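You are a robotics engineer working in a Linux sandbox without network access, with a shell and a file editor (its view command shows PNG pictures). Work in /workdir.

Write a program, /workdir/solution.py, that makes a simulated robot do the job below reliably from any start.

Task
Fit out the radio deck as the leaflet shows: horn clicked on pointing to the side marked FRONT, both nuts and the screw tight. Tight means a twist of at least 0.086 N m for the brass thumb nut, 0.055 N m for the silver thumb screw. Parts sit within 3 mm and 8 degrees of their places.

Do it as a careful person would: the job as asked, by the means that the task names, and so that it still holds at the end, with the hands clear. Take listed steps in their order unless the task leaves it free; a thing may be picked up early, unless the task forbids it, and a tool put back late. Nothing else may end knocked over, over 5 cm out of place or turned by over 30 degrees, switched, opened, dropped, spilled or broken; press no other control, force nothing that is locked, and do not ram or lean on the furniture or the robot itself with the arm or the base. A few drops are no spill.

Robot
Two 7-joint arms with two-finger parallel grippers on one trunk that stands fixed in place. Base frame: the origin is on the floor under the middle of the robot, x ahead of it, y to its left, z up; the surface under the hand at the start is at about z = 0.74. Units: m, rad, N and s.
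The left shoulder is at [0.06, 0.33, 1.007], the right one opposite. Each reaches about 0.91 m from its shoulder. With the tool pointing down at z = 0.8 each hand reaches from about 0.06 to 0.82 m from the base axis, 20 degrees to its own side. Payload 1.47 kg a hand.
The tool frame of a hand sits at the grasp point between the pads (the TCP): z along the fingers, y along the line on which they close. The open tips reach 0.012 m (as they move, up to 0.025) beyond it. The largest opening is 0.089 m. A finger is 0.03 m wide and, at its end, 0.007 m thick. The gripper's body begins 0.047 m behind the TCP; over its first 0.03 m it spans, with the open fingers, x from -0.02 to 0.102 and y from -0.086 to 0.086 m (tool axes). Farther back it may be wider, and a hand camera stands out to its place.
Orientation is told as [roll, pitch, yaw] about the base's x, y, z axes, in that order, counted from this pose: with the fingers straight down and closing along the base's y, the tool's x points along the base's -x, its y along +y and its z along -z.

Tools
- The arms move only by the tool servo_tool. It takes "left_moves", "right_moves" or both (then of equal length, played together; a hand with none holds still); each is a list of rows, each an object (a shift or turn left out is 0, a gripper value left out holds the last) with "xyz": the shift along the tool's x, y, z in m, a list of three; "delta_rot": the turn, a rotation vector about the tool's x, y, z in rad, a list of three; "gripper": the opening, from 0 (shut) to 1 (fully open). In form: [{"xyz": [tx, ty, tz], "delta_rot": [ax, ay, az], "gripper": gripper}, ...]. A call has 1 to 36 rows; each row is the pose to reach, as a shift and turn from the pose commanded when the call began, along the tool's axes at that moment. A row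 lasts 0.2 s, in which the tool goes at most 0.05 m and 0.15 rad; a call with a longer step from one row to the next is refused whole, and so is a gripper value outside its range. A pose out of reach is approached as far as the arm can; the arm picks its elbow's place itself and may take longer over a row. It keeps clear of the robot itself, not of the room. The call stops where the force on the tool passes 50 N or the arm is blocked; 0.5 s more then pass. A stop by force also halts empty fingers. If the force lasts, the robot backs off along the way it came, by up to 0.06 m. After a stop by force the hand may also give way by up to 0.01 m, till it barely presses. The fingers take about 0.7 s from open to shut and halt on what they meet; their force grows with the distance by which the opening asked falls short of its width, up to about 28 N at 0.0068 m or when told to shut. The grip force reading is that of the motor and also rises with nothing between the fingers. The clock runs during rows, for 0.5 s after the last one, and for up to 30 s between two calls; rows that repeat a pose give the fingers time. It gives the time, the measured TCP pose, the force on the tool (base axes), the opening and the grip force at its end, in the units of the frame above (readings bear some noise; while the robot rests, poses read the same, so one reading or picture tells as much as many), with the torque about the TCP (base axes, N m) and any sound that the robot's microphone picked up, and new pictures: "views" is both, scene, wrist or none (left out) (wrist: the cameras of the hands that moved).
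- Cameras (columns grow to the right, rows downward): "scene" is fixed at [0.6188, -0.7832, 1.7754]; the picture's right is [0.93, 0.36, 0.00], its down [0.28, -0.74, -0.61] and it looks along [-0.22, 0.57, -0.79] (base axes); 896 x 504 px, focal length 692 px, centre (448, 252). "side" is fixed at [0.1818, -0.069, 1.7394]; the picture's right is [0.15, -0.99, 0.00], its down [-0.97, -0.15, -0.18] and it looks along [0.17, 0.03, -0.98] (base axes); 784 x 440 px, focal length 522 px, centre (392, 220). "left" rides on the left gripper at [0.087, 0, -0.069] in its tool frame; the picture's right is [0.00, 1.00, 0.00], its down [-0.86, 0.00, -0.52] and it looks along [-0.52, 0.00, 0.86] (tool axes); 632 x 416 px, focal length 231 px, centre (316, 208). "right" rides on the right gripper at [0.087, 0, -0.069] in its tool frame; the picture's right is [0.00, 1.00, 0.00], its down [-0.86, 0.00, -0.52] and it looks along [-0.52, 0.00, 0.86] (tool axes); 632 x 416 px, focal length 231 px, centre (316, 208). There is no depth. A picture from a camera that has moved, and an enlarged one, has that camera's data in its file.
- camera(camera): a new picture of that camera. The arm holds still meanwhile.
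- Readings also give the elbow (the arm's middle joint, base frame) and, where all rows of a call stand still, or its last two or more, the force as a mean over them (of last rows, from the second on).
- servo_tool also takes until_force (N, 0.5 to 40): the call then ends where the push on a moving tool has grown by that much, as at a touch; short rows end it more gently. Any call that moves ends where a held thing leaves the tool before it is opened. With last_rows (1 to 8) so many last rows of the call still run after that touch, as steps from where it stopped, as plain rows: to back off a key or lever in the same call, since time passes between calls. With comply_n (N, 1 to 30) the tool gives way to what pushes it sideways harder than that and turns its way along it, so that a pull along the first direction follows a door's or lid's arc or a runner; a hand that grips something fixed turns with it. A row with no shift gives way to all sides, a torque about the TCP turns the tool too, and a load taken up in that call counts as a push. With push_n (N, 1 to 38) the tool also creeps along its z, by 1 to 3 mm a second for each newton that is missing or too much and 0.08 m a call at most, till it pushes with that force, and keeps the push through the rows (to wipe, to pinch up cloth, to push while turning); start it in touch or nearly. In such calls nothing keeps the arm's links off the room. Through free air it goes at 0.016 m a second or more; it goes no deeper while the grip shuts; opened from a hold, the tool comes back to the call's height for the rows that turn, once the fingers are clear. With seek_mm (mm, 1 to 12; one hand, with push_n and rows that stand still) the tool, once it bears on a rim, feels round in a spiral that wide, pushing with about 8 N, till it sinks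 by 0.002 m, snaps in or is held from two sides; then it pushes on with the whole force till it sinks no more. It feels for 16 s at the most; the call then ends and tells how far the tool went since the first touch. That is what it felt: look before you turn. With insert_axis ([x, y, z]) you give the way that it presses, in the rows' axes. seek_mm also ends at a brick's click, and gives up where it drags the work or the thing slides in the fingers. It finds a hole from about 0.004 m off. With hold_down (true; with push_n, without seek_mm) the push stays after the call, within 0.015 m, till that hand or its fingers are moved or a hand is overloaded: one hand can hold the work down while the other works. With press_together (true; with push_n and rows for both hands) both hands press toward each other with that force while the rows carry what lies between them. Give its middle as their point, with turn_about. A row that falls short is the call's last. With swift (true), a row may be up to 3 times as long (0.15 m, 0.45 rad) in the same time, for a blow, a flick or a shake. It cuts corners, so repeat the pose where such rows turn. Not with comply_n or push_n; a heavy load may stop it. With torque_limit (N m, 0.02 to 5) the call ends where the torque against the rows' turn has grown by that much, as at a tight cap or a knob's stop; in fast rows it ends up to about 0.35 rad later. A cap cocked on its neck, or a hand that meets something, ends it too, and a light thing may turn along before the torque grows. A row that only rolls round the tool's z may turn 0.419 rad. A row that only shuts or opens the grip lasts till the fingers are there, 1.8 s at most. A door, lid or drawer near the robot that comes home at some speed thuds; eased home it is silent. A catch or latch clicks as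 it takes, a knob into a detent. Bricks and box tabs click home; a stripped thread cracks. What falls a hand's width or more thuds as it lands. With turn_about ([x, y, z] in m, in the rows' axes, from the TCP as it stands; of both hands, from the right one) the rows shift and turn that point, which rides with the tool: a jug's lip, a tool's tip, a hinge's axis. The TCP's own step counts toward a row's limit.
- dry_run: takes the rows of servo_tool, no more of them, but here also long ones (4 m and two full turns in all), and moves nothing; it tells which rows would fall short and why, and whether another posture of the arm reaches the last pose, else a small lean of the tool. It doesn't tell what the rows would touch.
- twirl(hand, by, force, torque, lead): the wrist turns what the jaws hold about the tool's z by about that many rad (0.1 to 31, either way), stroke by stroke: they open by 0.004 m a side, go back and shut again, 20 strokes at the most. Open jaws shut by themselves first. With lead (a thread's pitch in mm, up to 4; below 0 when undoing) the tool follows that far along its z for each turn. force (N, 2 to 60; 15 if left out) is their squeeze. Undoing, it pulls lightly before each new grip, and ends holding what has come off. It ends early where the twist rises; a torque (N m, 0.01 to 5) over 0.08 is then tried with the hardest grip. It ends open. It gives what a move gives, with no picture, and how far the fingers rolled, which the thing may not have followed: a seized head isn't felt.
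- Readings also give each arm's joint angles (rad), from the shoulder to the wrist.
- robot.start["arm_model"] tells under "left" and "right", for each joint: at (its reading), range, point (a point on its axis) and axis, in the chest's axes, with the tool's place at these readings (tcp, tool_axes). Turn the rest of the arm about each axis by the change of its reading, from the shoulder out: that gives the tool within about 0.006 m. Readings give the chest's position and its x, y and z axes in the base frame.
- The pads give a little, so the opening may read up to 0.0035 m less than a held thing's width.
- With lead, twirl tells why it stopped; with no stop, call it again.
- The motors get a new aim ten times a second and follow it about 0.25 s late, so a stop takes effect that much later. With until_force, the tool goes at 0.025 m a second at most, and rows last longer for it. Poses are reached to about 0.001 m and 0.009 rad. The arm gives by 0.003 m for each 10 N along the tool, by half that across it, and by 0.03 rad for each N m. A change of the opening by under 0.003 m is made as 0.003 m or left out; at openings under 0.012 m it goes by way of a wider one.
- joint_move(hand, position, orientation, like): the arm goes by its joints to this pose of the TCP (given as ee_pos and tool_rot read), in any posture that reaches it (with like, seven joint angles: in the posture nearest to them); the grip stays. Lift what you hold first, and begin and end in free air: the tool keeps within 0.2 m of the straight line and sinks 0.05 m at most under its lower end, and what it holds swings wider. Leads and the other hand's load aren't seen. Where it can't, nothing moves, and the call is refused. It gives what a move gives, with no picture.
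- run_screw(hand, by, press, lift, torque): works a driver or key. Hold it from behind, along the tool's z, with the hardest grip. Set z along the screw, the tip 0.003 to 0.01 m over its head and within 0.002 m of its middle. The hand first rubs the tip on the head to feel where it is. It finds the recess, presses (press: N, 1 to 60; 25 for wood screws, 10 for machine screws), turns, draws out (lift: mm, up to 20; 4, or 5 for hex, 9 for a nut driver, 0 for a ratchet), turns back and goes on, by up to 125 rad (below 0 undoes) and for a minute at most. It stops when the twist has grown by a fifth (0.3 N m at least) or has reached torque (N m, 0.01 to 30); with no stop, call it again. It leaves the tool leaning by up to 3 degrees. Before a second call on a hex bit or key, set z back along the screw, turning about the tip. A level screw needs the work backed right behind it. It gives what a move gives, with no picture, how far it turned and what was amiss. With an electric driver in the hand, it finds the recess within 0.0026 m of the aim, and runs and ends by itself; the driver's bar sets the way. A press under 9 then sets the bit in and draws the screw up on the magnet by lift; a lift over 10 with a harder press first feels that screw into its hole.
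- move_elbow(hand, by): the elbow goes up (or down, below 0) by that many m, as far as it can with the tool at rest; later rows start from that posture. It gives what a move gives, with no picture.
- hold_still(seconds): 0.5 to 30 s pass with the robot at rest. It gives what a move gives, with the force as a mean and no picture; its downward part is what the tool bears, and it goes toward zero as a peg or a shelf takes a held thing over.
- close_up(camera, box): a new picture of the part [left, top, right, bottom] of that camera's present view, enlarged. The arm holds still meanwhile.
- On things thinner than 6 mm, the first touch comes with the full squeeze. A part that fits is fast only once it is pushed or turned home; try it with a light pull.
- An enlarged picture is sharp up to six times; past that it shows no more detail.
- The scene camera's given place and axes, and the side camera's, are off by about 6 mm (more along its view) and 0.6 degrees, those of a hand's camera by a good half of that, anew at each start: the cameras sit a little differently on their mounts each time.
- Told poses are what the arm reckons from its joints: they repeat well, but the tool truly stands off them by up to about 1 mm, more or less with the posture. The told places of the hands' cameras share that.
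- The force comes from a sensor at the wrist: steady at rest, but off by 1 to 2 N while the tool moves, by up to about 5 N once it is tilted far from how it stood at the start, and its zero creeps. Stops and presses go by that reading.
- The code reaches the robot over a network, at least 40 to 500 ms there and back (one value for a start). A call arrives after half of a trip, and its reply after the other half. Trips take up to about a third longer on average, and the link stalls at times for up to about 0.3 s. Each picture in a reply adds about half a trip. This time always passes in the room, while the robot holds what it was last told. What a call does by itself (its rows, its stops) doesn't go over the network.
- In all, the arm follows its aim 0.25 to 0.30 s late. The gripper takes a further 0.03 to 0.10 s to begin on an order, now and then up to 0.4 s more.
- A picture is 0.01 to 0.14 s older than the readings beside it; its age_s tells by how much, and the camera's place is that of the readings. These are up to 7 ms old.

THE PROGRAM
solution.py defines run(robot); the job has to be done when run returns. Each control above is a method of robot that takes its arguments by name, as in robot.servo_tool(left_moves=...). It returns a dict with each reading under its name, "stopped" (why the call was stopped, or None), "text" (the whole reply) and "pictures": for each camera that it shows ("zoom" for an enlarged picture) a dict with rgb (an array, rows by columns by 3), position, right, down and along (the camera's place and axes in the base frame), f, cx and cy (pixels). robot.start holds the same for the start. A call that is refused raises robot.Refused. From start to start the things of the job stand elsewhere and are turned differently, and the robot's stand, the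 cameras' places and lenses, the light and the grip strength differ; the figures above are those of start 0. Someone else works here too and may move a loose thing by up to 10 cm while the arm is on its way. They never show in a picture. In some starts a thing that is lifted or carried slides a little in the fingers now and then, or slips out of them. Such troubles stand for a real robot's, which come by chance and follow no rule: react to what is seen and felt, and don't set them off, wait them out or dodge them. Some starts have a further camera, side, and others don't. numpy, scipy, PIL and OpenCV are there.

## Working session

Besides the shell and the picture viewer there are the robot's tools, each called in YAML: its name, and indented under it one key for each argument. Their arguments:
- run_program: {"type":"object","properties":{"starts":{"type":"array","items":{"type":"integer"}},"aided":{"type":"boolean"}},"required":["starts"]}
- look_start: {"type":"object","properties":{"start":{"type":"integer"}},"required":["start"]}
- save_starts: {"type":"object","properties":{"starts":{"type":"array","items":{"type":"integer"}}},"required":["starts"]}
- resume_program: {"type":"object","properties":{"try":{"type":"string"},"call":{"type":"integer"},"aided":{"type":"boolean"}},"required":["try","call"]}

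Start 0 reads:
time: 0.0
left_ee_pos: [0.4504, 0.1078, 1.0144]
left_tool_rot: [-0.002, 0.0, 0.002]
left_force: [0.0, 0.0, 0.0]
left_ft_torque: [0.0, 0.0, 0.0]
left_grip_width: 0.0887
left_grip_force: 0.0
left_joint angles: [0.473, -0.096, 0.042, 2.011, 0.005, 1.225, -2.627]
left_elbow: [0.0811, 0.317, 1.3041]
right_ee_pos: [0.3955, -0.2406, 1.0651]
right_tool_rot: [0.0, 0.0, 0.0]
right_force: [0.0, 0.0, 0.0]
right_ft_torque: [0.0, 0.0, 0.0]
right_grip_width: 0.0887
right_grip_force: 0.1
right_joint angles: [1.325, -0.695, -0.754, 2.162, -0.456, 1.531, -2.423]
right_elbow: [0.0572, -0.492, 1.2559]
chest position: [-0.0001, 0.0001, 1.007]
chest axes: [[1.0, 0.0004, 0.0], [-0.0004, 1.0, 0.0], [0.0, 0.0, 1.0]]
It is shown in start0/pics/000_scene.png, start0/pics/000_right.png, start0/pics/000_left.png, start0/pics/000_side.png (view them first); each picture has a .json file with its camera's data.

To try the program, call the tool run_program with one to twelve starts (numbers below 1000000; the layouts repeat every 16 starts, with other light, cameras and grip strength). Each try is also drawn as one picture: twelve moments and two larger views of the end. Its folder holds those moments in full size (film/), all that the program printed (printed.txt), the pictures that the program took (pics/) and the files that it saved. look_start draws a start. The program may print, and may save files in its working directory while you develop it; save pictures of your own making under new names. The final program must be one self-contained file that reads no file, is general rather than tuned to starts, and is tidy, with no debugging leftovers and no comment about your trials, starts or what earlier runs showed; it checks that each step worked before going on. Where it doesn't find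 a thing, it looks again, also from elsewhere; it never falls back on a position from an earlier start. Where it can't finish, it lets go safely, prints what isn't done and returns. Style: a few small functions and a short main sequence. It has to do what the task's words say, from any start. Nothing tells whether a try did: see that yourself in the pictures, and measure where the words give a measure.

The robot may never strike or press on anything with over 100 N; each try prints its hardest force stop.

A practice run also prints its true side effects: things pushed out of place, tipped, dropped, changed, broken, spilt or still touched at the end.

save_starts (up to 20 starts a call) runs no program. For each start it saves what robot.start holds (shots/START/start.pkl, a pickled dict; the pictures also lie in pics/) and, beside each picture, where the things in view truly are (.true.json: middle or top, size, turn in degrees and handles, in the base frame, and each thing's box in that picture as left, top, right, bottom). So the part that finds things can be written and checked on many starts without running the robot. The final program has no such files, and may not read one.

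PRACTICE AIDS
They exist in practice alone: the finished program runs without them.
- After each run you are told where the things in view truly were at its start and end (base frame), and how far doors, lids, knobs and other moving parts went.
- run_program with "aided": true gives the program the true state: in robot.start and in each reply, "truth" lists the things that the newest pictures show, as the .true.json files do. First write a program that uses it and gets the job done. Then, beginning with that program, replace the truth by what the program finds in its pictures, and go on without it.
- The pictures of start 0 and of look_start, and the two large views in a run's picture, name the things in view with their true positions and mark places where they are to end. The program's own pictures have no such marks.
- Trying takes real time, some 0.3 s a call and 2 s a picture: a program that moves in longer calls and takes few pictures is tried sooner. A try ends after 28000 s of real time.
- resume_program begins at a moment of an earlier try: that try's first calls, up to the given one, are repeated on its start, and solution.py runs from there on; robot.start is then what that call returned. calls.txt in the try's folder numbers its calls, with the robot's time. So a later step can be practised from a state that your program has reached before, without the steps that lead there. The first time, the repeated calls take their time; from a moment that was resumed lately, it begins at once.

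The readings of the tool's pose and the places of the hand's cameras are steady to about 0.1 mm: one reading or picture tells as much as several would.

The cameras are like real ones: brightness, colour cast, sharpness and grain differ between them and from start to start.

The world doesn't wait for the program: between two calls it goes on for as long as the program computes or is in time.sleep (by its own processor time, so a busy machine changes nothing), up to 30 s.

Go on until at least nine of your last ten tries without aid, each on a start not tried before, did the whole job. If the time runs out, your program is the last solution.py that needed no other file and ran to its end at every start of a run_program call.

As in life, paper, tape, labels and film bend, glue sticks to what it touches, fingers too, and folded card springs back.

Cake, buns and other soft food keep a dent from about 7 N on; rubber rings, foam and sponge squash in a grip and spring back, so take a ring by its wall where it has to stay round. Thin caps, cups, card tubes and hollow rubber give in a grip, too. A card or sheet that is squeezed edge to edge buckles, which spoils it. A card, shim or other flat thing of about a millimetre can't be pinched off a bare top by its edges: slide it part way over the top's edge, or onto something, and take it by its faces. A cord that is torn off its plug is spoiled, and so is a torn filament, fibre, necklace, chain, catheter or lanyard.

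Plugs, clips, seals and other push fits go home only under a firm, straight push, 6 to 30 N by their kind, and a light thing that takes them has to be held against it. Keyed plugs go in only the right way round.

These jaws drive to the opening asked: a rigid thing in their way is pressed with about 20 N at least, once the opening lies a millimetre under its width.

```bash
cd /workdir; ls -laR . | head -50; cat start0/pics/*.json; nproc; free -g; python3 -V
```

```text
.:
total 16
drwxr-xr-x  4 agent agent 4096 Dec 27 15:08 .
drwxr-xr-x 22 root  root  4096 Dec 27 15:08 ..
drwxr-xr-x  2 agent agent 4096 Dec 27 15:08 pics
drwxr-xr-x  3 agent agent 4096 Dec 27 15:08 start0

./pics:
total 8
drwxr-xr-x 2 agent agent 4096 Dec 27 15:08 .
drwxr-xr-x 4 agent agent 4096 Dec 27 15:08 ..

./start0:
total 12
drwxr-xr-x 3 agent agent 4096 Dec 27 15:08 .
drwxr-xr-x 4 agent agent 4096 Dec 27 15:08 ..
drwxr-xr-x 2 agent agent 4096 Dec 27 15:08 pics

./start0/pics:
total 1944
drwxr-xr-x 2 agent agent   4096 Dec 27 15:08 .
drwxr-xr-x 3 agent agent   4096 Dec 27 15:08 ..
-rw-r--r-- 1 agent agent    196 Jan  1  1970 000_left.json
-rw-r--r-- 1 agent agent 389330 Jan  1  1970 000_left.png
-rw-r--r-- 1 agent agent    197 Jan  1  1970 000_right.json
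-rw-r--r-- 1 agent agent 331096 Jan  1  1970 000_right.png
-rw-r--r-- 1 agent agent    198 Jan  1  1970 000_scene.json
-rw-r--r-- 1 agent agent 679920 Jan  1  1970 000_scene.png
-rw-r--r-- 1 agent agent    195 Jan  1  1970 000_side.json
-rw-r--r-- 1 agent agent 558971 Jan  1  1970 000_side.png
{"position": [0.3645, 0.1078, 1.0833], "right": [-0.0003, 1.0, -0.001], "down": [0.8557, 0.0008, 0.5175], "along": [0.5175, -0.0008, -0.8557], "f": 230.8, "cx": 316.0, "cy": 208.0, "age_s": 0.049}{"position": [0.3085, -0.241, 1.1354], "right": [0.0008, 1.0, -0.0001], "down": [0.8564, -0.0006, 0.5163], "along": [0.5163, -0.0004, -0.8564], "f": 230.8, "cx": 316.0, "cy": 208.0, "age_s": 0.023}{"position": [0.6188, -0.7832, 1.7754], "right": [0.9343, 0.3564, 0.0], "down": [0.2822, -0.7397, -0.6109], "along": [-0.2177, 0.5708, -0.7917], "f": 692.4, "cx": 448.0, "cy": 252.0, "age_s": 0.064}{"position": [0.1818, -0.069, 1.7394], "right": [0.1482, -0.989, 0.0], "down": [-0.9736, -0.1459, -0.1756], "along": [0.1736, 0.026, -0.9845], "f": 521.8, "cx": 392.0, "cy": 220.0, "age_s": 0.12}2
               total        used        free      shared  buff/cache   available
Mem:               3           0           3           0           0           3
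Swap:              0           0           0
Python 3.13.15
```

View /workdir/start0/pics/000_scene.png

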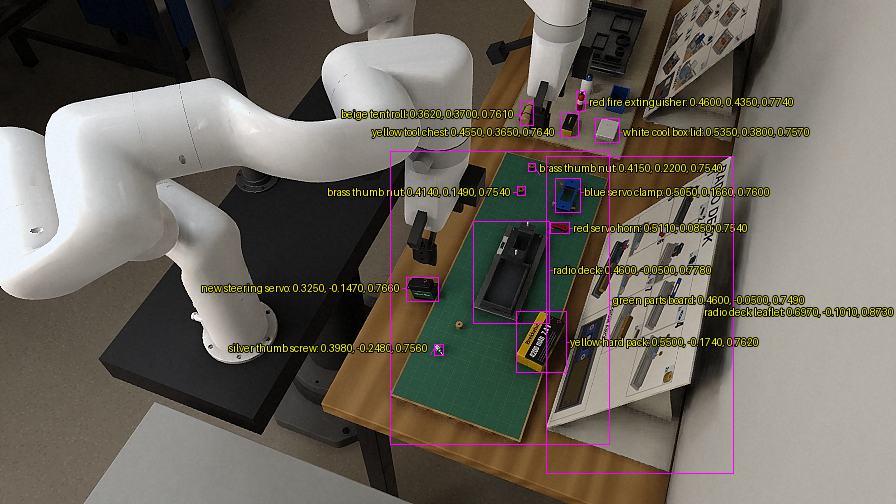

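View /workdir/start0/pics/000_side.png

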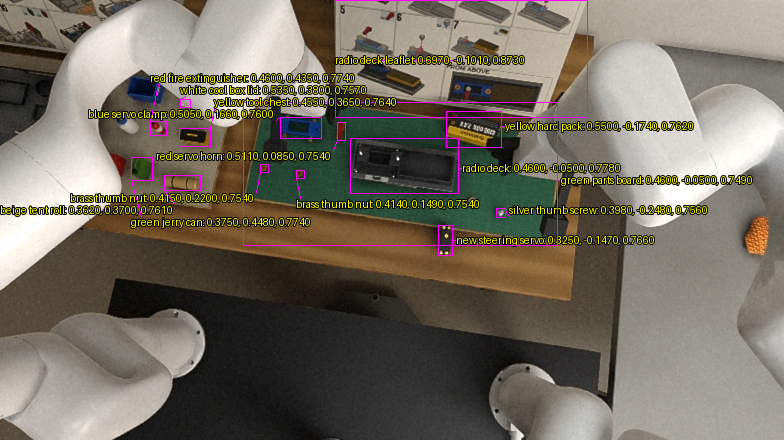

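View /workdir/start0/pics/000_left.png

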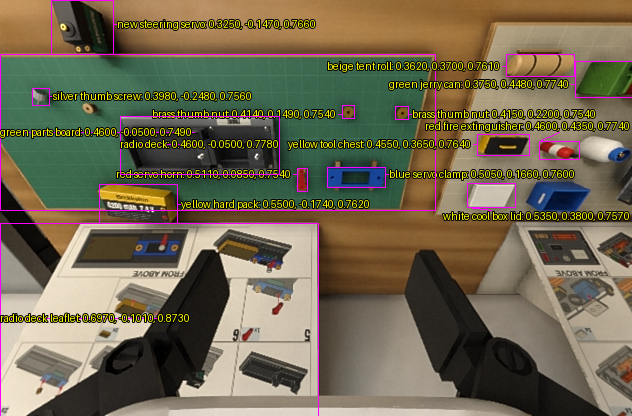

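View /workdir/start0/pics/000_right.png

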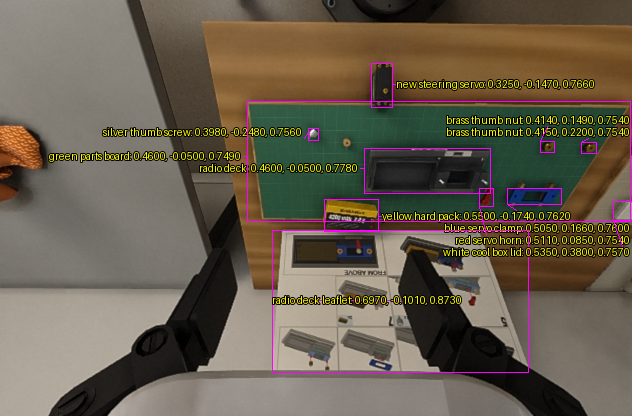

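save_starts:
  starts: [0,1,2,3,4,5,6,7,8,9,10,11,12,13,14,15]

```text
shots/0: start.pkl, pics/000_scene.true.json, pics/000_right.true.json, pics/000_left.true.json, pics/000_side.true.json
shots/1: start.pkl, pics/000_scene.true.json, pics/000_right.true.json, pics/000_left.true.json, pics/000_side.true.json
shots/2: start.pkl, pics/000_scene.true.json, pics/000_right.true.json, pics/000_left.true.json, pics/000_side.true.json
shots/3: start.pkl, pics/000_scene.true.json, pics/000_right.true.json, pics/000_left.true.json, pics/000_side.true.json
shots/4: start.pkl, pics/000_scene.true.json, pics/000_right.true.json, pics/000_left.true.json, pics/000_side.true.json
shots/5: start.pkl, pics/000_scene.true.json, pics/000_right.true.json, pics/000_left.true.json, pics/000_side.true.json
shots/6: start.pkl, pics/000_scene.true.json, pics/000_right.true.json, pics/000_left.true.json, pics/000_side.true.json
shots/7: start.pkl, pics/000_scene.true.json, pics/000_right.true.json, pics/000_left.true.json, pics/000_side.true.json
shots/8: start.pkl, pics/000_scene.true.json, pics/000_right.true.json, pics/000_left.true.json, pics/000_side.true.json
shots/9: start.pkl, pics/000_scene.true.json, pics/000_right.true.json, pics/000_left.true.json, pics/000_side.true.json
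shots/10: start.pkl, pics/000_scene.true.json, pics/000_right.true.json, pics/000_left.true.json, pics/000_side.true.json
shots/11: start.pkl, pics/000_scene.true.json, pics/000_right.true.json, pics/000_left.true.json, pics/000_side.true.json
shots/12: start.pkl, pics/000_scene.true.json, pics/000_right.true.json, pics/000_left.true.json, pics/000_side.true.json
shots/13: start.pkl, pics/000_scene.true.json, pics/000_right.true.json, pics/000_left.true.json, pics/000_side.true.json
shots/14: start.pkl, pics/000_scene.true.json, pics/000_right.true.json, pics/000_left.true.json, pics/000_side.true.json
shots/15: start.pkl, pics/000_scene.true.json, pics/000_right.true.json, pics/000_left.true.json, pics/000_side.true.json
```

```bash
cd /workdir; ls -R shots | head -40; cat shots/0/pics/000_scene.true.json
```

```text
shots:
0
1
10
11
12
13
14
15
2
3
4
5
6
7
8
9

shots/0:
pics
start.pkl

shots/0/pics:
000_left.json
000_left.png
000_left.true.json
000_right.json
000_right.png
000_right.true.json
000_scene.json
000_scene.png
000_scene.true.json
000_side.json
000_side.png
000_side.true.json

shots/1:
pics
start.pkl

{"time_s": 0.0, "things": [{"name": "new steering servo", "centre": [0.325, -0.147, 0.766], "size": [0.055, 0.02, 0.044], "yaw": -177.0, "tilt": 15, "foot_top_z": [0.738, 0.795], "box": [406, 277, 438, 301]}, {"name": "blue servo clamp", "centre": [0.505, 0.166, 0.76], "size": [0.084, 0.03, 0.005], "yaw": -90.0, "tilt": 0, "foot_top_z": [0.758, 0.763], "box": [555, 178, 580, 212]}, {"name": "yellow hard pack", "centre": [0.55, -0.174, 0.762], "size": [0.096, 0.047, 0.025], "yaw": 82.0, "tilt": 0, "foot_top_z": [0.75, 0.775], "box": [516, 311, 566, 372]}, {"name": "brass thumb nut", "centre": [0.415, 0.22, 0.754], "size": [0.015, 0.015, 0.009], "yaw": -90.0, "tilt":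 0, "foot_top_z": [0.75, 0.759], "box": [528, 163, 535, 171]}, {"name": "brass thumb nut", "centre": [0.414, 0.149, 0.754], "size": [0.015, 0.015, 0.009], "yaw": 91.0, "tilt": 0, "foot_top_z": [0.75, 0.759], "box": [517, 186, 525, 195]}, {"name": "red servo horn", "centre": [0.511, 0.085, 0.754], "size": [0.014, 0.036, 0.008], "yaw": -90.0, "tilt": 0, "foot_top_z": [0.75, 0.758], "box": [550, 222, 569, 233]}, {"name": "silver thumb screw", "centre": [0.398, -0.248, 0.756], "size": [0.012, 0.012, 0.019], "yaw": 48.0, "tilt": 90, "foot_top_z": [0.749, 0.763], "box": [434, 344, 443, 355]}, {"name": "radio deck", "centre": [0.46, -0.05, 0.778], "size": [0.2, 0.08, 0.056], "yaw": -90.0, "tilt": 0, "foot_top_z": [0.75, 0.806], "box": [473, 221, 549, 323]}, {"name": "green parts board", "centre": [0.46, -0.05, 0.749], "size": [0.6, 0.22, 0.019], "yaw": -90.0, "tilt": 0, "foot_top_z": [0.74, 0.759], "box": [390, 151, 609, 444]}, {"name": "yellow tool chest", "centre": [0.455, 0.365, 0.764], "size": [0.05, 0.023, 0.028], "yaw": -90.0, "tilt": 0, "foot_top_z": [0.75, 0.778], "box": [561, 113, 578, 137]}, {"name": "radio deck leaflet", "centre": [0.697, -0.101, 0.873], "size": [0.42, 0.193, 0.265], "yaw": -90.0, "tilt": 0, "foot_top_z": [0.74, 1.005], "box": [546, 156, 733, 473]}, {"name": "beige tent roll", "centre": [0.362, 0.37, 0.761], "size": [0.064, 0.022, 0.022], "yaw": -90.0, "tilt": 10, "foot_top_z": [0.748, 0.774], "box": [520, 101, 533, 125]}, {"name": "white cool box lid", "centre": [0.535, 0.38, 0.757], "size": [0.057, 0.039, 0.015], "yaw": -90.0, "tilt": 0, "foot_top_z": [0.75, 0.765], "box": [595, 118, 619, 142]}, {"name": "red fire extinguisher", "centre": [0.46, 0.435, 0.774], "size": [0.014, 0.014, 0.049], "yaw": -90.0, "tilt": 0, "foot_top_z": [0.75, 0.799], "box":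 [576, 91, 585, 111]}, {"name": "green jerry can", "centre": [0.375, 0.448, 0.774], "size": [0.017, 0.035, 0.048], "yaw": -90.0, "tilt": 0, "foot_top_z": [0.75, 0.798]}]}
```

```bash
cd /workdir; cat > show.py <<'E'
import pickle, json, numpy as np
for s in range(16):
    d=pickle.load(open(f'shots/{s}/start.pkl','rb'))
    if s==0:
        for k,v in d.items():
            if k=='pictures': print(k,{a:{c:(e.shape if c=='rgb' else e) for c,e in b.items()} for a,b in v.items()})
            else: print(k,v)
    print('---',s, list(d['pictures']), d['left_ee_pos'], d['right_ee_pos'], d['left_tool_rot'], d['right_tool_rot'], d['chest position'] if 'chest position' in d else '')
    seen={}
    import glob
    for f in glob.glob(f'shots/{s}/pics/*.true.json'):
        for t in json.load(open(f))['things']:
            seen[(t['name'],tuple(t['centre']))]=t
    for k in sorted(seen):
        t=seen[k]
        if any(w in t['name'] for w in ['servo','pack','thumb','deck','board']):
            print('   ',t['name'],t['centre'],t['size'],t['yaw'],t['tilt'],t['foot_top_z'], {a:b for a,b in t.items() if a not in('name','centre','size','yaw','tilt','foot_top_z','box')})
E
python3 show.py
```

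```text
stopped None
text time: 0.0
left_ee_pos: [0.4504, 0.1078, 1.0144]
left_tool_rot: [-0.002, 0.0, 0.002]
left_force: [0.0, 0.0, 0.0]
left_ft_torque: [0.0, 0.0, 0.0]
left_grip_width: 0.0887
left_grip_force: 0.0
left_joint angles: [0.473, -0.096, 0.042, 2.011, 0.005, 1.225, -2.627]
left_elbow: [0.0811, 0.317, 1.3041]
right_ee_pos: [0.3955, -0.2406, 1.0651]
right_tool_rot: [0.0, 0.0, 0.0]
right_force: [0.0, 0.0, 0.0]
right_ft_torque: [0.0, 0.0, 0.0]
right_grip_width: 0.0887
right_grip_force: 0.1
right_joint angles: [1.325, -0.695, -0.754, 2.162, -0.456, 1.531, -2.423]
right_elbow: [0.0572, -0.492, 1.2559]
chest position: [-0.0001, 0.0001, 1.007]
chest axes: [[1.0, 0.0004, 0.0], [-0.0004, 1.0, 0.0], [0.0, 0.0, 1.0]]
time 0.0
left_ee_pos [0.4504, 0.1078, 1.0144]
left_tool_rot [-0.002, 0.0, 0.002]
left_force [0.0, 0.0, 0.0]
left_ft_torque [0.0, 0.0, 0.0]
left_grip_width 0.0887
left_grip_force 0.0
left_joint angles [0.473, -0.096, 0.042, 2.011, 0.005, 1.225, -2.627]
left_elbow [0.0811, 0.317, 1.3041]
right_ee_pos [0.3955, -0.2406, 1.0651]
right_tool_rot [0.0, 0.0, 0.0]
right_force [0.0, 0.0, 0.0]
right_ft_torque [0.0, 0.0, 0.0]
right_grip_width 0.0887
right_grip_force 0.1
right_joint angles [1.325, -0.695, -0.754, 2.162, -0.456, 1.531, -2.423]
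right_elbow [0.0572, -0.492, 1.2559]
chest position [-0.0001, 0.0001, 1.007]
chest axes [[1.0, 0.0004, 0.0], [-0.0004, 1.0, 0.0], [0.0, 0.0, 1.0]]
pictures {'scene': {'position': array([ 0.6188, -0.7832,  1.7754]), 'right': array([0.9343, 0.3564, 0.    ]), 'down': array([ 0.2822, -0.7397, -0.6109]), 'along': array([-0.2177,  0.5708, -0.7917]), 'f': 692.4, 'cx': 448.0, 'cy': 252.0, 'age_s': 0.064, 'rgb': (504, 896, 3)}, 'right': {'position': array([ 0.3085, -0.241 ,  1.1354]), 'right': array([ 8.e-04,  1.e+00, -1.e-04]), 'down': array([ 8.564e-01, -6.000e-04,  5.163e-01]), 'along': array([ 5.163e-01, -4.000e-04, -8.564e-01]), 'f': 230.8, 'cx': 316.0, 'cy': 208.0, 'age_s': 0.023, 'rgb': (416, 632, 3)}, 'left': {'position': array([0.3645, 0.1078, 1.0833]), 'right': array([-3.e-04,  1.e+00, -1.e-03]), 'down': array([8.557e-01, 8.000e-04, 5.175e-01]), 'along': array([ 5.175e-01, -8.000e-04, -8.557e-01]), 'f': 230.8, 'cx': 316.0, 'cy': 208.0, 'age_s': 0.049, 'rgb': (416, 632, 3)}, 'side': {'position': array([ 0.1818, -0.069 ,  1.7394]), 'right': array([ 0.1482, -0.989 ,  0.    ]), 'down': array([-0.9736, -0.1459, -0.1756]), 'along': array([ 0.1736,  0.026 , -0.9845]), 'f': 521.8, 'cx': 392.0, 'cy': 220.0, 'age_s': 0.12, 'rgb': (440, 784, 3)}}
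arm_model {'left': {'at': [0.47333, -0.09547, 0.04224, 2.01027, 0.00559, 1.22487, -2.62724], 'range': [[-3.05433, 3.05433], [-2.02458, 2.05949], [-3.05433, 3.05433], [-0.05236, 3.15905], [-3.05433, 3.05433], [-1.65806, 3.10669], [-3.05433, 3.05433]], 'point': [[0.06, 0.33, 0.0], [0.06, 0.33, 0.0], [0.0352, 0.3427, 0.2917], [0.0806, 0.3169, 0.2967], [0.384, 0.1453, 0.254], [0.384, 0.1453, 0.254], [0.4503, 0.1078, 0.1572]], 'axis': [[0.0, 0.0, -1.0], [0.4559, 0.89, 0.0], [0.0848, -0.0434, -0.9955], [0.4929, 0.8701, 0.004], [-0.8197, 0.4628, 0.3375], [0.4912, 0.871, -0.0013], [-0.0008, 0.0019, 1.0]], 'slides': [False, False, False, False, False, False, False], 'tcp': [0.4504, 0.1075, 0.0074], 'tool_axes': [[-1.0, -0.0009, -0.0008], [-0.0009, 1.0, -0.0019], [0.0008, -0.0019, -1.0]]}, 'right': {'at': [1.3247, -0.69551, -0.75468, 2.16299, -0.45501, 1.53048, -2.42182], 'range': [[-3.05433, 3.05433], [-2.02458, 2.05949], [-3.05433, 3.05433], [-0.05236, 3.15905], [-3.05433, 3.05433], [-1.65806, 3.10669], [-3.05433, 3.05433]], 'point': [[0.06, -0.33, 0.0], [0.06, -0.33, 0.0], [0.0143, -0.5121, 0.225], [0.0563, -0.4924, 0.2495], [0.3383, -0.2905, 0.3049], [0.3383, -0.2905, 0.3049], [0.3954, -0.2405, 0.2078]], 'axis': [[0.0, 0.0, 1.0], [-0.9699, 0.2436, 0.0], [-0.1561, -0.6214, 0.7678], [-0.5784, 0.6876, 0.439], [0.7514, 0.6585, -0.0413], [-0.6591, 0.7521, -0.0001], [-0.0006, -0.0007, -1.0]], 'slides': [False, False, False, False, False, False, False], 'tcp': [0.3953, -0.2406, 0.058], 'tool_axes': [[-1.0, 0.0001, 0.0006], [0.0001, 1.0, -0.0007], [-0.0006, -0.0007, -1.0]]}}
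--- 0 ['scene', 'right', 'left', 'side'] [0.4504, 0.1078, 1.0144] [0.3955, -0.2406, 1.0651] [-0.002, 0.0, 0.002] [0.0, 0.0, 0.0] [-0.0001, 0.0001, 1.007]
    blue servo clamp [0.505, 0.166, 0.76] [0.084, 0.03, 0.005] -90.0 0 [0.758, 0.763] {}
    brass thumb nut [0.414, 0.149, 0.754] [0.015, 0.015, 0.009] 91.0 0 [0.75, 0.759] {}
    brass thumb nut [0.415, 0.22, 0.754] [0.015, 0.015, 0.009] -90.0 0 [0.75, 0.759] {}
    green parts board [0.46, -0.05, 0.749] [0.6, 0.22, 0.019] -90.0 0 [0.74, 0.759] {}
    new steering servo [0.325, -0.147, 0.766] [0.055, 0.02, 0.044] -177.0 15 [0.738, 0.795] {}
    radio deck [0.46, -0.05, 0.778] [0.2, 0.08, 0.056] -90.0 0 [0.75, 0.806] {}
    radio deck leaflet [0.697, -0.101, 0.873] [0.42, 0.193, 0.265] -90.0 0 [0.74, 1.005] {}
    red servo horn [0.511, 0.085, 0.754] [0.014, 0.036, 0.008] -90.0 0 [0.75, 0.758] {}
    silver thumb screw [0.398, -0.248, 0.756] [0.012, 0.012, 0.019] 48.0 90 [0.749, 0.763] {}
    yellow hard pack [0.55, -0.174, 0.762] [0.096, 0.047, 0.025] 82.0 0 [0.75, 0.775] {}
--- 1 ['scene', 'right', 'left', 'side'] [0.4498, 0.1086, 1.0368] [0.4217, -0.3276, 1.0371] [0.0, 0.0, 0.002] [-0.005, 0.002, 0.002] [0.0, 0.0001, 1.0071]
    blue servo clamp [0.555, 0.116, 0.76] [0.084, 0.03, 0.005] -90.0 0 [0.758, 0.763] {}
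    brass thumb nut [0.436, 0.222, 0.744] [0.015, 0.015, 0.009] -149.0 0 [0.74, 0.749] {}
    brass thumb nut [0.465, 0.115, 0.754] [0.015, 0.015, 0.009] -90.0 0 [0.75, 0.759] {}
    green parts board [0.51, -0.1, 0.749] [0.6, 0.22, 0.019] -90.0 0 [0.74, 0.759] {}
    new steering servo [0.369, 0.139, 0.762] [0.055, 0.02, 0.044] 7.0 0 [0.74, 0.784] {}
    radio deck [0.51, -0.1, 0.778] [0.2, 0.08, 0.056] -90.0 0 [0.75, 0.806] {}
    radio deck leaflet [0.743, -0.083, 0.873] [0.42, 0.193, 0.265] -88.0 0 [0.74, 1.005] {}
    red servo horn [0.538, 0.038, 0.754] [0.014, 0.036, 0.008] 135.0 0 [0.75, 0.758] {}
    silver thumb screw [0.46, -0.24, 0.761] [0.012, 0.012, 0.019] -90.0 0 [0.752, 0.771] {}
    yellow hard pack [0.542, -0.397, 0.762] [0.096, 0.047, 0.025] 30.0 0 [0.75, 0.775] {}
--- 2 ['scene', 'right', 'left', 'side'] [0.3704, 0.1266, 1.0911] [0.4146, -0.2071, 1.0562] [0.0, 0.0, 0.0] [0.0, -0.002, -0.003] [0.0001, -0.0, 1.0068]
    blue servo clamp [0.655, 0.166, 0.76] [0.084, 0.03, 0.005] -90.0 0 [0.758, 0.763] {}
    brass thumb nut [0.565, 0.165, 0.754] [0.015, 0.015, 0.009] -90.0 0 [0.75, 0.759] {}
    brass thumb nut [0.565, 0.22, 0.754] [0.015, 0.015, 0.009] -90.0 0 [0.75, 0.759] {}
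    green parts board [0.61, -0.05, 0.749] [0.6, 0.22, 0.019] -90.0 0 [0.74, 0.759] {}
    new steering servo [0.708, 0.004, 0.772] [0.055, 0.02, 0.044] 113.0 0 [0.75, 0.794] {}
    radio deck [0.61, -0.05, 0.778] [0.2, 0.08, 0.056] -90.0 0 [0.75, 0.806] {}
    red servo horn [0.661, 0.085, 0.754] [0.014, 0.036, 0.008] -90.0 0 [0.75, 0.758] {}
    silver thumb screw [0.581, -0.234, 0.756] [0.012, 0.012, 0.019] -23.0 90 [0.75, 0.762] {}
    yellow hard pack [0.476, -0.071, 0.759] [0.096, 0.047, 0.025] 23.0 8 [0.74, 0.779] {}
--- 3 ['scene', 'right', 'left', 'side'] [0.4896, 0.087, 1.0879] [0.473, -0.2498, 1.0037] [0.0, -0.002, 0.002] [0.003, 0.0, -0.002] [-0.0, 0.0001, 1.007]
    blue servo clamp [0.455, 0.166, 0.76] [0.084, 0.03, 0.005] -90.0 0 [0.758, 0.763] {}
    brass thumb nut [0.365, 0.165, 0.754] [0.015, 0.015, 0.009] -90.0 0 [0.75, 0.759] {}
    brass thumb nut [0.367, 0.195, 0.754] [0.015, 0.015, 0.009] 96.0 0 [0.75, 0.759] {}
    green parts board [0.41, -0.05, 0.749] [0.6, 0.22, 0.019] -90.0 0 [0.74, 0.759] {}
    new steering servo [0.506, -0.039, 0.772] [0.055, 0.02, 0.044] -99.0 0 [0.75, 0.794] {}
    radio deck [0.41, -0.05, 0.778] [0.2, 0.08, 0.056] -90.0 0 [0.75, 0.806] {}
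    radio deck leaflet [0.635, -0.049, 0.873] [0.42, 0.193, 0.265] -89.0 0 [0.74, 1.005] {}
    red servo horn [0.461, 0.085, 0.754] [0.014, 0.036, 0.008] -90.0 0 [0.75, 0.758] {}
    silver thumb screw [0.352, -0.172, 0.756] [0.012, 0.012, 0.019] 151.0 90 [0.749, 0.763] {}
    yellow hard pack [0.271, -0.171, 0.759] [0.096, 0.047, 0.025] -179.0 8 [0.74, 0.778] {}
--- 4 ['scene', 'right', 'left', 'side'] [0.452, 0.6657, 0.9926] [0.4336, -0.1622, 1.0574] [0.0, 0.0, 0.0] [0.0, -0.002, 0.0] [-0.0002, 0.0, 1.0069]
    beige parts board [0.7, 0.77, 0.749] [0.72, 0.26, 0.018] -90.0 0 [0.74, 0.758] {}
    blue servo clamp [0.755, 0.266, 0.76] [0.084, 0.03, 0.005] -90.0 0 [0.758, 0.763] {}
    brass thumb nut [0.665, 0.32, 0.754] [0.015, 0.015, 0.009] -90.0 0 [0.75, 0.759] {}
    brass thumb nut [0.673, 0.21, 0.754] [0.015, 0.015, 0.009] 0.0 0 [0.75, 0.759] {}
    new steering servo [0.797, -0.071, 0.772] [0.055, 0.02, 0.044] 39.0 0 [0.75, 0.794] {}
    red servo horn [0.761, 0.185, 0.754] [0.014, 0.036, 0.008] -90.0 0 [0.75, 0.758] {}
    silver thumb screw [0.672, -0.121, 0.756] [0.012, 0.012, 0.019] 114.0 90 [0.75, 0.762] {}
    yellow hard pack [0.686, -0.217, 0.762] [0.096, 0.047, 0.025] 0.0 0 [0.75, 0.775] {}
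--- 5 ['scene', 'right', 'left', 'side'] [0.4244, 0.1845, 1.0408] [0.4117, -0.2112, 1.0464] [0.0, 0.0, 0.001] [0.0, -0.002, 0.0] [0.0001, 0.0, 1.0069]
    blue servo clamp [0.505, 0.166, 0.76] [0.084, 0.03, 0.005] -90.0 0 [0.758, 0.763] {}
    brass thumb nut [0.299, 0.243, 0.744] [0.015, 0.015, 0.009] 130.0 0 [0.74, 0.749] {}
    brass thumb nut [0.415, 0.165, 0.754] [0.015, 0.015, 0.009] -90.0 0 [0.75, 0.759] {}
    green parts board [0.46, -0.05, 0.749] [0.6, 0.22, 0.019] -90.0 0 [0.74, 0.759] {}
    new steering servo [0.509, 0.248, 0.772] [0.055, 0.02, 0.044] 154.0 0 [0.75, 0.794] {}
    radio deck [0.46, -0.05, 0.778] [0.2, 0.08, 0.056] -90.0 0 [0.75, 0.806] {}
    radio deck leaflet [0.69, -0.033, 0.873] [0.42, 0.193, 0.265] -91.0 0 [0.74, 1.005] {}
    red servo horn [0.498, 0.089, 0.755] [0.014, 0.036, 0.008] 133.0 19 [0.747, 0.763] {}
    silver thumb screw [0.41, -0.19, 0.761] [0.012, 0.012, 0.019] -90.0 0 [0.752, 0.771] {}
    yellow hard pack [0.369, -0.274, 0.762] [0.096, 0.047, 0.025] -52.0 0 [0.75, 0.775] {}
--- 6 ['scene', 'right', 'left', 'side'] [0.4582, 0.0639, 0.9987] [0.4269, -0.3219, 1.0707] [0.0, 0.0, 0.002] [0.0, -0.002, 0.002] [-0.0, -0.0, 1.007]
    blue servo clamp [0.455, 0.166, 0.76] [0.084, 0.03, 0.005] -90.0 0 [0.758, 0.763] {}
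    brass thumb nut [0.258, 0.239, 0.744] [0.015, 0.015, 0.009] 131.0 0 [0.74, 0.749] {}
    brass thumb nut [0.365, 0.165, 0.754] [0.015, 0.015, 0.009] -90.0 0 [0.75, 0.759] {}
    green parts board [0.41, -0.05, 0.749] [0.6, 0.22, 0.019] -90.0 0 [0.74, 0.759] {}
    new steering servo [0.306, -0.201, 0.772] [0.055, 0.02, 0.044] -167.0 0 [0.75, 0.794] {}
    radio deck [0.41, -0.05, 0.778] [0.2, 0.08, 0.056] -90.0 0 [0.75, 0.806] {}
    radio deck leaflet [0.645, -0.14, 0.873] [0.42, 0.193, 0.265] -92.0 0 [0.74, 1.005] {}
    red servo horn [0.442, 0.084, 0.754] [0.014, 0.036, 0.008] 66.0 0 [0.75, 0.758] {}
    silver thumb screw [0.349, -0.259, 0.756] [0.012, 0.012, 0.019] -91.0 90 [0.749, 0.763] {}
    yellow hard pack [0.266, -0.045, 0.758] [0.096, 0.047, 0.025] -112.0 8 [0.74, 0.776] {}
--- 7 ['scene', 'right', 'left', 'side'] [0.462, -0.0243, 1.0815] [0.3656, -0.452, 1.1025] [0.0, 0.0, 0.0] [0.0, 0.0, 0.002] [0.0001, -0.0001, 1.0071]
    blue servo clamp [0.455, 0.116, 0.76] [0.084, 0.03, 0.005] -90.0 0 [0.758, 0.763] {}
    brass thumb nut [0.365, 0.115, 0.754] [0.015, 0.015, 0.009] -90.0 0 [0.75, 0.759] {}
    brass thumb nut [0.365, 0.17, 0.754] [0.015, 0.015, 0.009] -90.0 0 [0.75, 0.759] {}
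    green parts board [0.41, -0.1, 0.749] [0.6, 0.22, 0.019] -90.0 0 [0.74, 0.759] {}
    new steering servo [0.251, -0.126, 0.762] [0.055, 0.02, 0.044] 131.0 0 [0.74, 0.784] {}
    radio deck [0.41, -0.1, 0.778] [0.2, 0.08, 0.056] -90.0 0 [0.75, 0.806] {}
    radio deck leaflet [0.639, -0.102, 0.873] [0.42, 0.193, 0.265] -90.0 0 [0.74, 1.005] {}
    red servo horn [0.461, 0.035, 0.754] [0.014, 0.036, 0.008] -90.0 0 [0.75, 0.758] {}
    silver thumb screw [0.345, -0.245, 0.756] [0.012, 0.012, 0.019] -169.0 90 [0.75, 0.762] {}
    yellow hard pack [0.393, -0.395, 0.762] [0.096, 0.047, 0.025] 150.0 0 [0.75, 0.775] {}
--- 8 ['scene', 'right', 'left', 'side'] [0.3621, 0.149, 1.0908] [0.4161, -0.2032, 1.0223] [0.0, 0.0, 0.0] [0.0, 0.0, 0.0] [0.0, -0.0002, 1.0072]
    blue servo clamp [0.455, 0.166, 0.76] [0.084, 0.03, 0.005] -90.0 0 [0.758, 0.763] {}
    brass thumb nut [0.365, 0.165, 0.754] [0.015, 0.015, 0.009] -90.0 0 [0.75, 0.759] {}
    brass thumb nut [0.371, 0.247, 0.754] [0.015, 0.015, 0.009] -56.0 0 [0.75, 0.759] {}
    green parts board [0.41, -0.05, 0.749] [0.6, 0.22, 0.019] -90.0 0 [0.74, 0.759] {}
    new steering servo [0.318, 0.041, 0.772] [0.055, 0.02, 0.044] 149.0 0 [0.75, 0.794] {}
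    radio deck [0.41, -0.05, 0.778] [0.2, 0.08, 0.056] -90.0 0 [0.75, 0.806] {}
    radio deck leaflet [0.647, -0.043, 0.873] [0.42, 0.193, 0.265] -89.0 0 [0.74, 1.005] {}
    red servo horn [0.461, 0.085, 0.754] [0.014, 0.036, 0.008] -90.0 0 [0.75, 0.758] {}
    silver thumb screw [0.349, -0.097, 0.756] [0.012, 0.012, 0.019] -66.0 90 [0.75, 0.762] {}
    yellow hard pack [0.27, -0.204, 0.758] [0.096, 0.047, 0.025] -122.0 8 [0.74, 0.777] {}
--- 9 ['scene', 'right', 'left', 'side'] [0.3476, 0.6089, 1.046] [0.4245, -0.1829, 1.0142] [0.0, 0.0, 0.002] [0.0, 0.0, 0.004] [0.0, 0.0, 1.0068]
    blue servo clamp [0.755, 0.266, 0.76] [0.084, 0.03, 0.005] -90.0 0 [0.758, 0.763] {}
    brass thumb nut [0.646, 0.244, 0.754] [0.015, 0.015, 0.009] 170.0 0 [0.75, 0.759] {}
    brass thumb nut [0.665, 0.32, 0.754] [0.015, 0.015, 0.009] -90.0 0 [0.75, 0.759] {}
    new steering servo [0.604, 0.06, 0.772] [0.055, 0.02, 0.044] 170.0 0 [0.75, 0.794] {}
    radio deck [0.71, 0.05, 0.778] [0.2, 0.08, 0.056] -90.0 0 [0.75, 0.806] {}
    red servo horn [0.761, 0.185, 0.754] [0.014, 0.036, 0.008] -90.0 0 [0.75, 0.758] {}
    silver thumb screw [0.66, -0.09, 0.761] [0.012, 0.012, 0.019] -90.0 0 [0.752, 0.771] {}
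    yellow hard pack [0.74, -0.201, 0.762] [0.096, 0.047, 0.025] 136.0 0 [0.75, 0.775] {}
--- 10 ['scene', 'right', 'left', 'side'] [0.4389, 0.1474, 1.025] [0.4184, -0.1994, 1.0246] [0.0, 0.0, 0.0] [0.002, -0.002, 0.0] [0.0002, -0.0001, 1.007]
    blue servo clamp [0.555, 0.166, 0.76] [0.084, 0.03, 0.005] -90.0 0 [0.758, 0.763] {}
    brass thumb nut [0.463, 0.123, 0.754] [0.015, 0.015, 0.009] 114.0 0 [0.75, 0.759] {}
    brass thumb nut [0.476, 0.203, 0.754] [0.015, 0.015, 0.009] -147.0 0 [0.75, 0.759] {}
    green parts board [0.51, -0.05, 0.749] [0.6, 0.22, 0.019] -90.0 0 [0.74, 0.759] {}
    new steering servo [0.355, 0.208, 0.762] [0.055, 0.02, 0.044] -77.0 0 [0.74, 0.784] {}
    radio deck [0.51, -0.05, 0.778] [0.2, 0.08, 0.056] -90.0 0 [0.75, 0.806] {}
    radio deck leaflet [0.745, -0.1, 0.873] [0.42, 0.193, 0.265] -90.0 0 [0.74, 1.005] {}
    red servo horn [0.541, 0.089, 0.754] [0.014, 0.036, 0.008] -18.0 6 [0.748, 0.76] {}
    silver thumb screw [0.477, -0.175, 0.756] [0.012, 0.012, 0.019] -17.0 90 [0.749, 0.763] {}
    yellow hard pack [0.575, -0.353, 0.762] [0.096, 0.047, 0.025] 158.0 14 [0.74, 0.784] {}
--- 11 ['scene', 'right', 'left', 'side'] [0.5204, -0.0034, 1.0373] [0.4359, -0.4451, 1.0668] [0.0, 0.0, 0.002] [0.0, 0.0, 0.0] [-0.0, 0.0001, 1.0069]
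    blue servo clamp [0.505, 0.116, 0.76] [0.084, 0.03, 0.005] -90.0 0 [0.758, 0.763] {}
    brass thumb nut [0.413, 0.179, 0.754] [0.015, 0.015, 0.009] 14.0 0 [0.75, 0.759] {}
    brass thumb nut [0.433, 0.118, 0.754] [0.015, 0.015, 0.009] -18.0 0 [0.75, 0.759] {}
    green parts board [0.46, -0.1, 0.749] [0.6, 0.22, 0.019] -90.0 0 [0.74, 0.759] {}
    new steering servo [0.336, -0.257, 0.768] [0.055, 0.02, 0.044] -155.0 19 [0.738, 0.799] {}
    radio deck [0.46, -0.1, 0.778] [0.2, 0.08, 0.056] -90.0 0 [0.75, 0.806] {}
    radio deck leaflet [0.686, -0.094, 0.873] [0.42, 0.193, 0.265] -90.0 0 [0.74, 1.005] {}
    red servo horn [0.508, 0.052, 0.754] [0.014, 0.036, 0.008] -81.0 5 [0.748, 0.759] {}
    silver thumb screw [0.42, -0.265, 0.756] [0.012, 0.012, 0.019] -126.0 90 [0.749, 0.764] {}
    yellow hard pack [0.425, -0.39, 0.762] [0.096, 0.047, 0.025] -6.0 0 [0.75, 0.775] {}
--- 12 ['scene', 'right', 'left', 'side'] [0.4364, 0.1538, 1.0249] [0.3591, -0.1562, 1.097] [0.0, 0.0, 0.0] [0.0, 0.0, 0.0] [-0.0002, -0.0001, 1.0071]
    blue servo clamp [0.455, 0.166, 0.76] [0.084, 0.03, 0.005] -90.0 0 [0.758, 0.763] {}
    brass thumb nut [0.267, 0.241, 0.744] [0.015, 0.015, 0.009] -77.0 0 [0.74, 0.749] {}
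    brass thumb nut [0.365, 0.165, 0.754] [0.015, 0.015, 0.009] -90.0 0 [0.75, 0.759] {}
    green parts board [0.41, -0.05, 0.749] [0.6, 0.22, 0.019] -90.0 0 [0.74, 0.759] {}
    new steering servo [0.48, 0.237, 0.772] [0.055, 0.02, 0.044] -178.0 0 [0.75, 0.794] {}
    radio deck [0.41, -0.05, 0.778] [0.2, 0.08, 0.056] -90.0 0 [0.75, 0.806] {}
    radio deck leaflet [0.641, -0.1, 0.873] [0.42, 0.193, 0.265] -89.0 0 [0.74, 1.005] {}
    red servo horn [0.429, 0.082, 0.754] [0.014, 0.036, 0.008] 162.0 5 [0.748, 0.759] {}
    silver thumb screw [0.386, -0.224, 0.756] [0.012, 0.012, 0.019] 46.0 90 [0.75, 0.762] {}
    yellow hard pack [0.321, -0.288, 0.762] [0.096, 0.047, 0.025] 171.0 0 [0.75, 0.775] {}
--- 13 ['scene', 'right', 'left', 'side'] [0.4544, 0.0878, 1.0156] [0.379, -0.2655, 1.0939] [0.0, 0.0, 0.0] [0.0, 0.0, 0.0] [-0.0001, 0.0001, 1.0068]
    blue servo clamp [0.505, 0.116, 0.76] [0.084, 0.03, 0.005] -90.0 0 [0.758, 0.763] {}
    brass thumb nut [0.402, 0.17, 0.754] [0.015, 0.015, 0.009] 1.0 0 [0.75, 0.759] {}
    brass thumb nut [0.407, 0.056, 0.754] [0.015, 0.015, 0.009] -166.0 0 [0.75, 0.759] {}
    green parts board [0.46, -0.1, 0.749] [0.6, 0.22, 0.019] -90.0 0 [0.74, 0.759] {}
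    new steering servo [0.302, 0.078, 0.762] [0.055, 0.02, 0.044] 98.0 0 [0.74, 0.784] {}
    radio deck [0.46, -0.1, 0.778] [0.2, 0.08, 0.056] -90.0 0 [0.75, 0.806] {}
    radio deck leaflet [0.686, -0.121, 0.873] [0.42, 0.193, 0.265] -89.0 0 [0.74, 1.005] {}
    red servo horn [0.511, 0.035, 0.754] [0.014, 0.036, 0.008] -90.0 0 [0.75, 0.758] {}
    silver thumb screw [0.389, -0.176, 0.756] [0.012, 0.012, 0.019] 140.0 90 [0.75, 0.762] {}
    yellow hard pack [0.432, -0.347, 0.762] [0.096, 0.047, 0.025] -88.0 0 [0.75, 0.775] {}
--- 14 ['scene', 'right', 'left', 'side'] [0.4621, 0.2181, 1.0122] [0.4183, -0.1989, 1.0914] [0.0, 0.0, 0.001] [-0.003, -0.002, 0.0] [0.0001, -0.0002, 1.0069]
    blue servo clamp [0.455, 0.166, 0.76] [0.084, 0.03, 0.005] -90.0 0 [0.758, 0.763] {}
    brass thumb nut [0.376, 0.1, 0.754] [0.015, 0.015, 0.009] 164.0 0 [0.75, 0.759] {}
    brass thumb nut [0.377, 0.227, 0.754] [0.015, 0.015, 0.009] -63.0 0 [0.75, 0.759] {}
    new steering servo [0.249, 0.182, 0.762] [0.055, 0.02, 0.044] -173.0 0 [0.74, 0.784] {}
    radio deck [0.41, -0.05, 0.778] [0.2, 0.08, 0.056] -90.0 0 [0.75, 0.806] {}
    radio deck leaflet [0.643, -0.096, 0.873] [0.42, 0.193, 0.265] -88.0 0 [0.74, 1.005] {}
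    red servo horn [0.445, 0.084, 0.754] [0.014, 0.036, 0.008] 154.0 0 [0.75, 0.758] {}
    silver thumb screw [0.36, -0.211, 0.756] [0.012, 0.012, 0.019] 121.0 90 [0.749, 0.764] {}
    yellow hard pack [0.296, -0.106, 0.762] [0.096, 0.047, 0.025] 83.0 20 [0.74, 0.783] {}
--- 15 ['scene', 'right', 'left', 'side'] [0.3893, 0.0468, 1.1024] [0.5559, -0.3537, 1.0184] [0.0, -0.002, 0.002] [0.0, 0.0, -0.002] [0.0001, -0.0001, 1.007]
    blue servo clamp [0.555, 0.166, 0.76] [0.084, 0.03, 0.005] -90.0 0 [0.758, 0.763] {}
    brass thumb nut [0.459, 0.235, 0.754] [0.015, 0.015, 0.009] -100.0 0 [0.75, 0.759] {}
    brass thumb nut [0.465, 0.165, 0.754] [0.015, 0.015, 0.009] -90.0 0 [0.75, 0.759] {}
    green parts board [0.51, -0.05, 0.749] [0.6, 0.22, 0.019] -90.0 0 [0.74, 0.759] {}
    new steering servo [0.349, -0.184, 0.762] [0.055, 0.02, 0.044] -126.0 0 [0.74, 0.784] {}
    radio deck [0.51, -0.05, 0.778] [0.2, 0.08, 0.056] -90.0 0 [0.75, 0.806] {}
    radio deck leaflet [0.737, -0.064, 0.873] [0.42, 0.193, 0.265] -90.0 0 [0.74, 1.005] {}
    red servo horn [0.53, 0.088, 0.754] [0.014, 0.036, 0.008] -124.0 5 [0.748, 0.759] {}
    silver thumb screw [0.447, -0.13, 0.756] [0.012, 0.012, 0.019] -10.0 90 [0.75, 0.762] {}
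    yellow hard pack [0.563, -0.276, 0.762] [0.096, 0.047, 0.025] -69.0 0 [0.75, 0.775] {}
```

```bash
cd /workdir; cat > mont.py <<'E'
import sys
from PIL import Image, ImageDraw
def mont(files, out, cols, w=None, labels=None):
    ims=[Image.open(f).convert('RGB') if isinstance(f,str) else f for f in files]
    if w: ims=[i.resize((w,int(i.height*w/i.width)),Image.LANCZOS) for i in ims]
    W=max(i.width for i in ims);H=max(i.height for i in ims)
    rows=(len(ims)+cols-1)//cols
    o=Image.new('RGB',(W*cols,H*rows))
    for k,i in enumerate(ims):
        o.paste(i,((k%cols)*W,(k//cols)*H))
        t=labels[k] if labels else (files[k][-28:] if isinstance(files[k],str) else str(k))
        d=ImageDraw.Draw(o); d.rectangle([(k%cols)*W,(k//cols)*H,(k%cols)*W+6*len(t)+4,(k//cols)*H+12],fill=(0,0,0)); d.text(((k%cols)*W+2,(k//cols)*H),t,fill=(255,255,0))
    o.save(out)
if __name__=='__main__':
    mont(sys.argv[4:],sys.argv[1],int(sys.argv[2]),int(sys.argv[3]) or None)
E
mkdir -p v; python3 mont.py v/a.png 2 896 shots/{2,4,9,14}/pics/000_scene.png; python3 mont.py v/b.png 2 784 shots/{2,4,9,14}/pics/000_side.png
cat > solution.py <<'E'
def run(robot):
    robot.close_up(camera='side', box=[335,0,465,75])
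    robot.close_up(camera='side', box=[440,20,590,110])
    robot.close_up(camera='scene', box=[540,150,740,430])
    robot.close_up(camera='side', box=[340,125,470,200])
E
```

```text
(no output)
```

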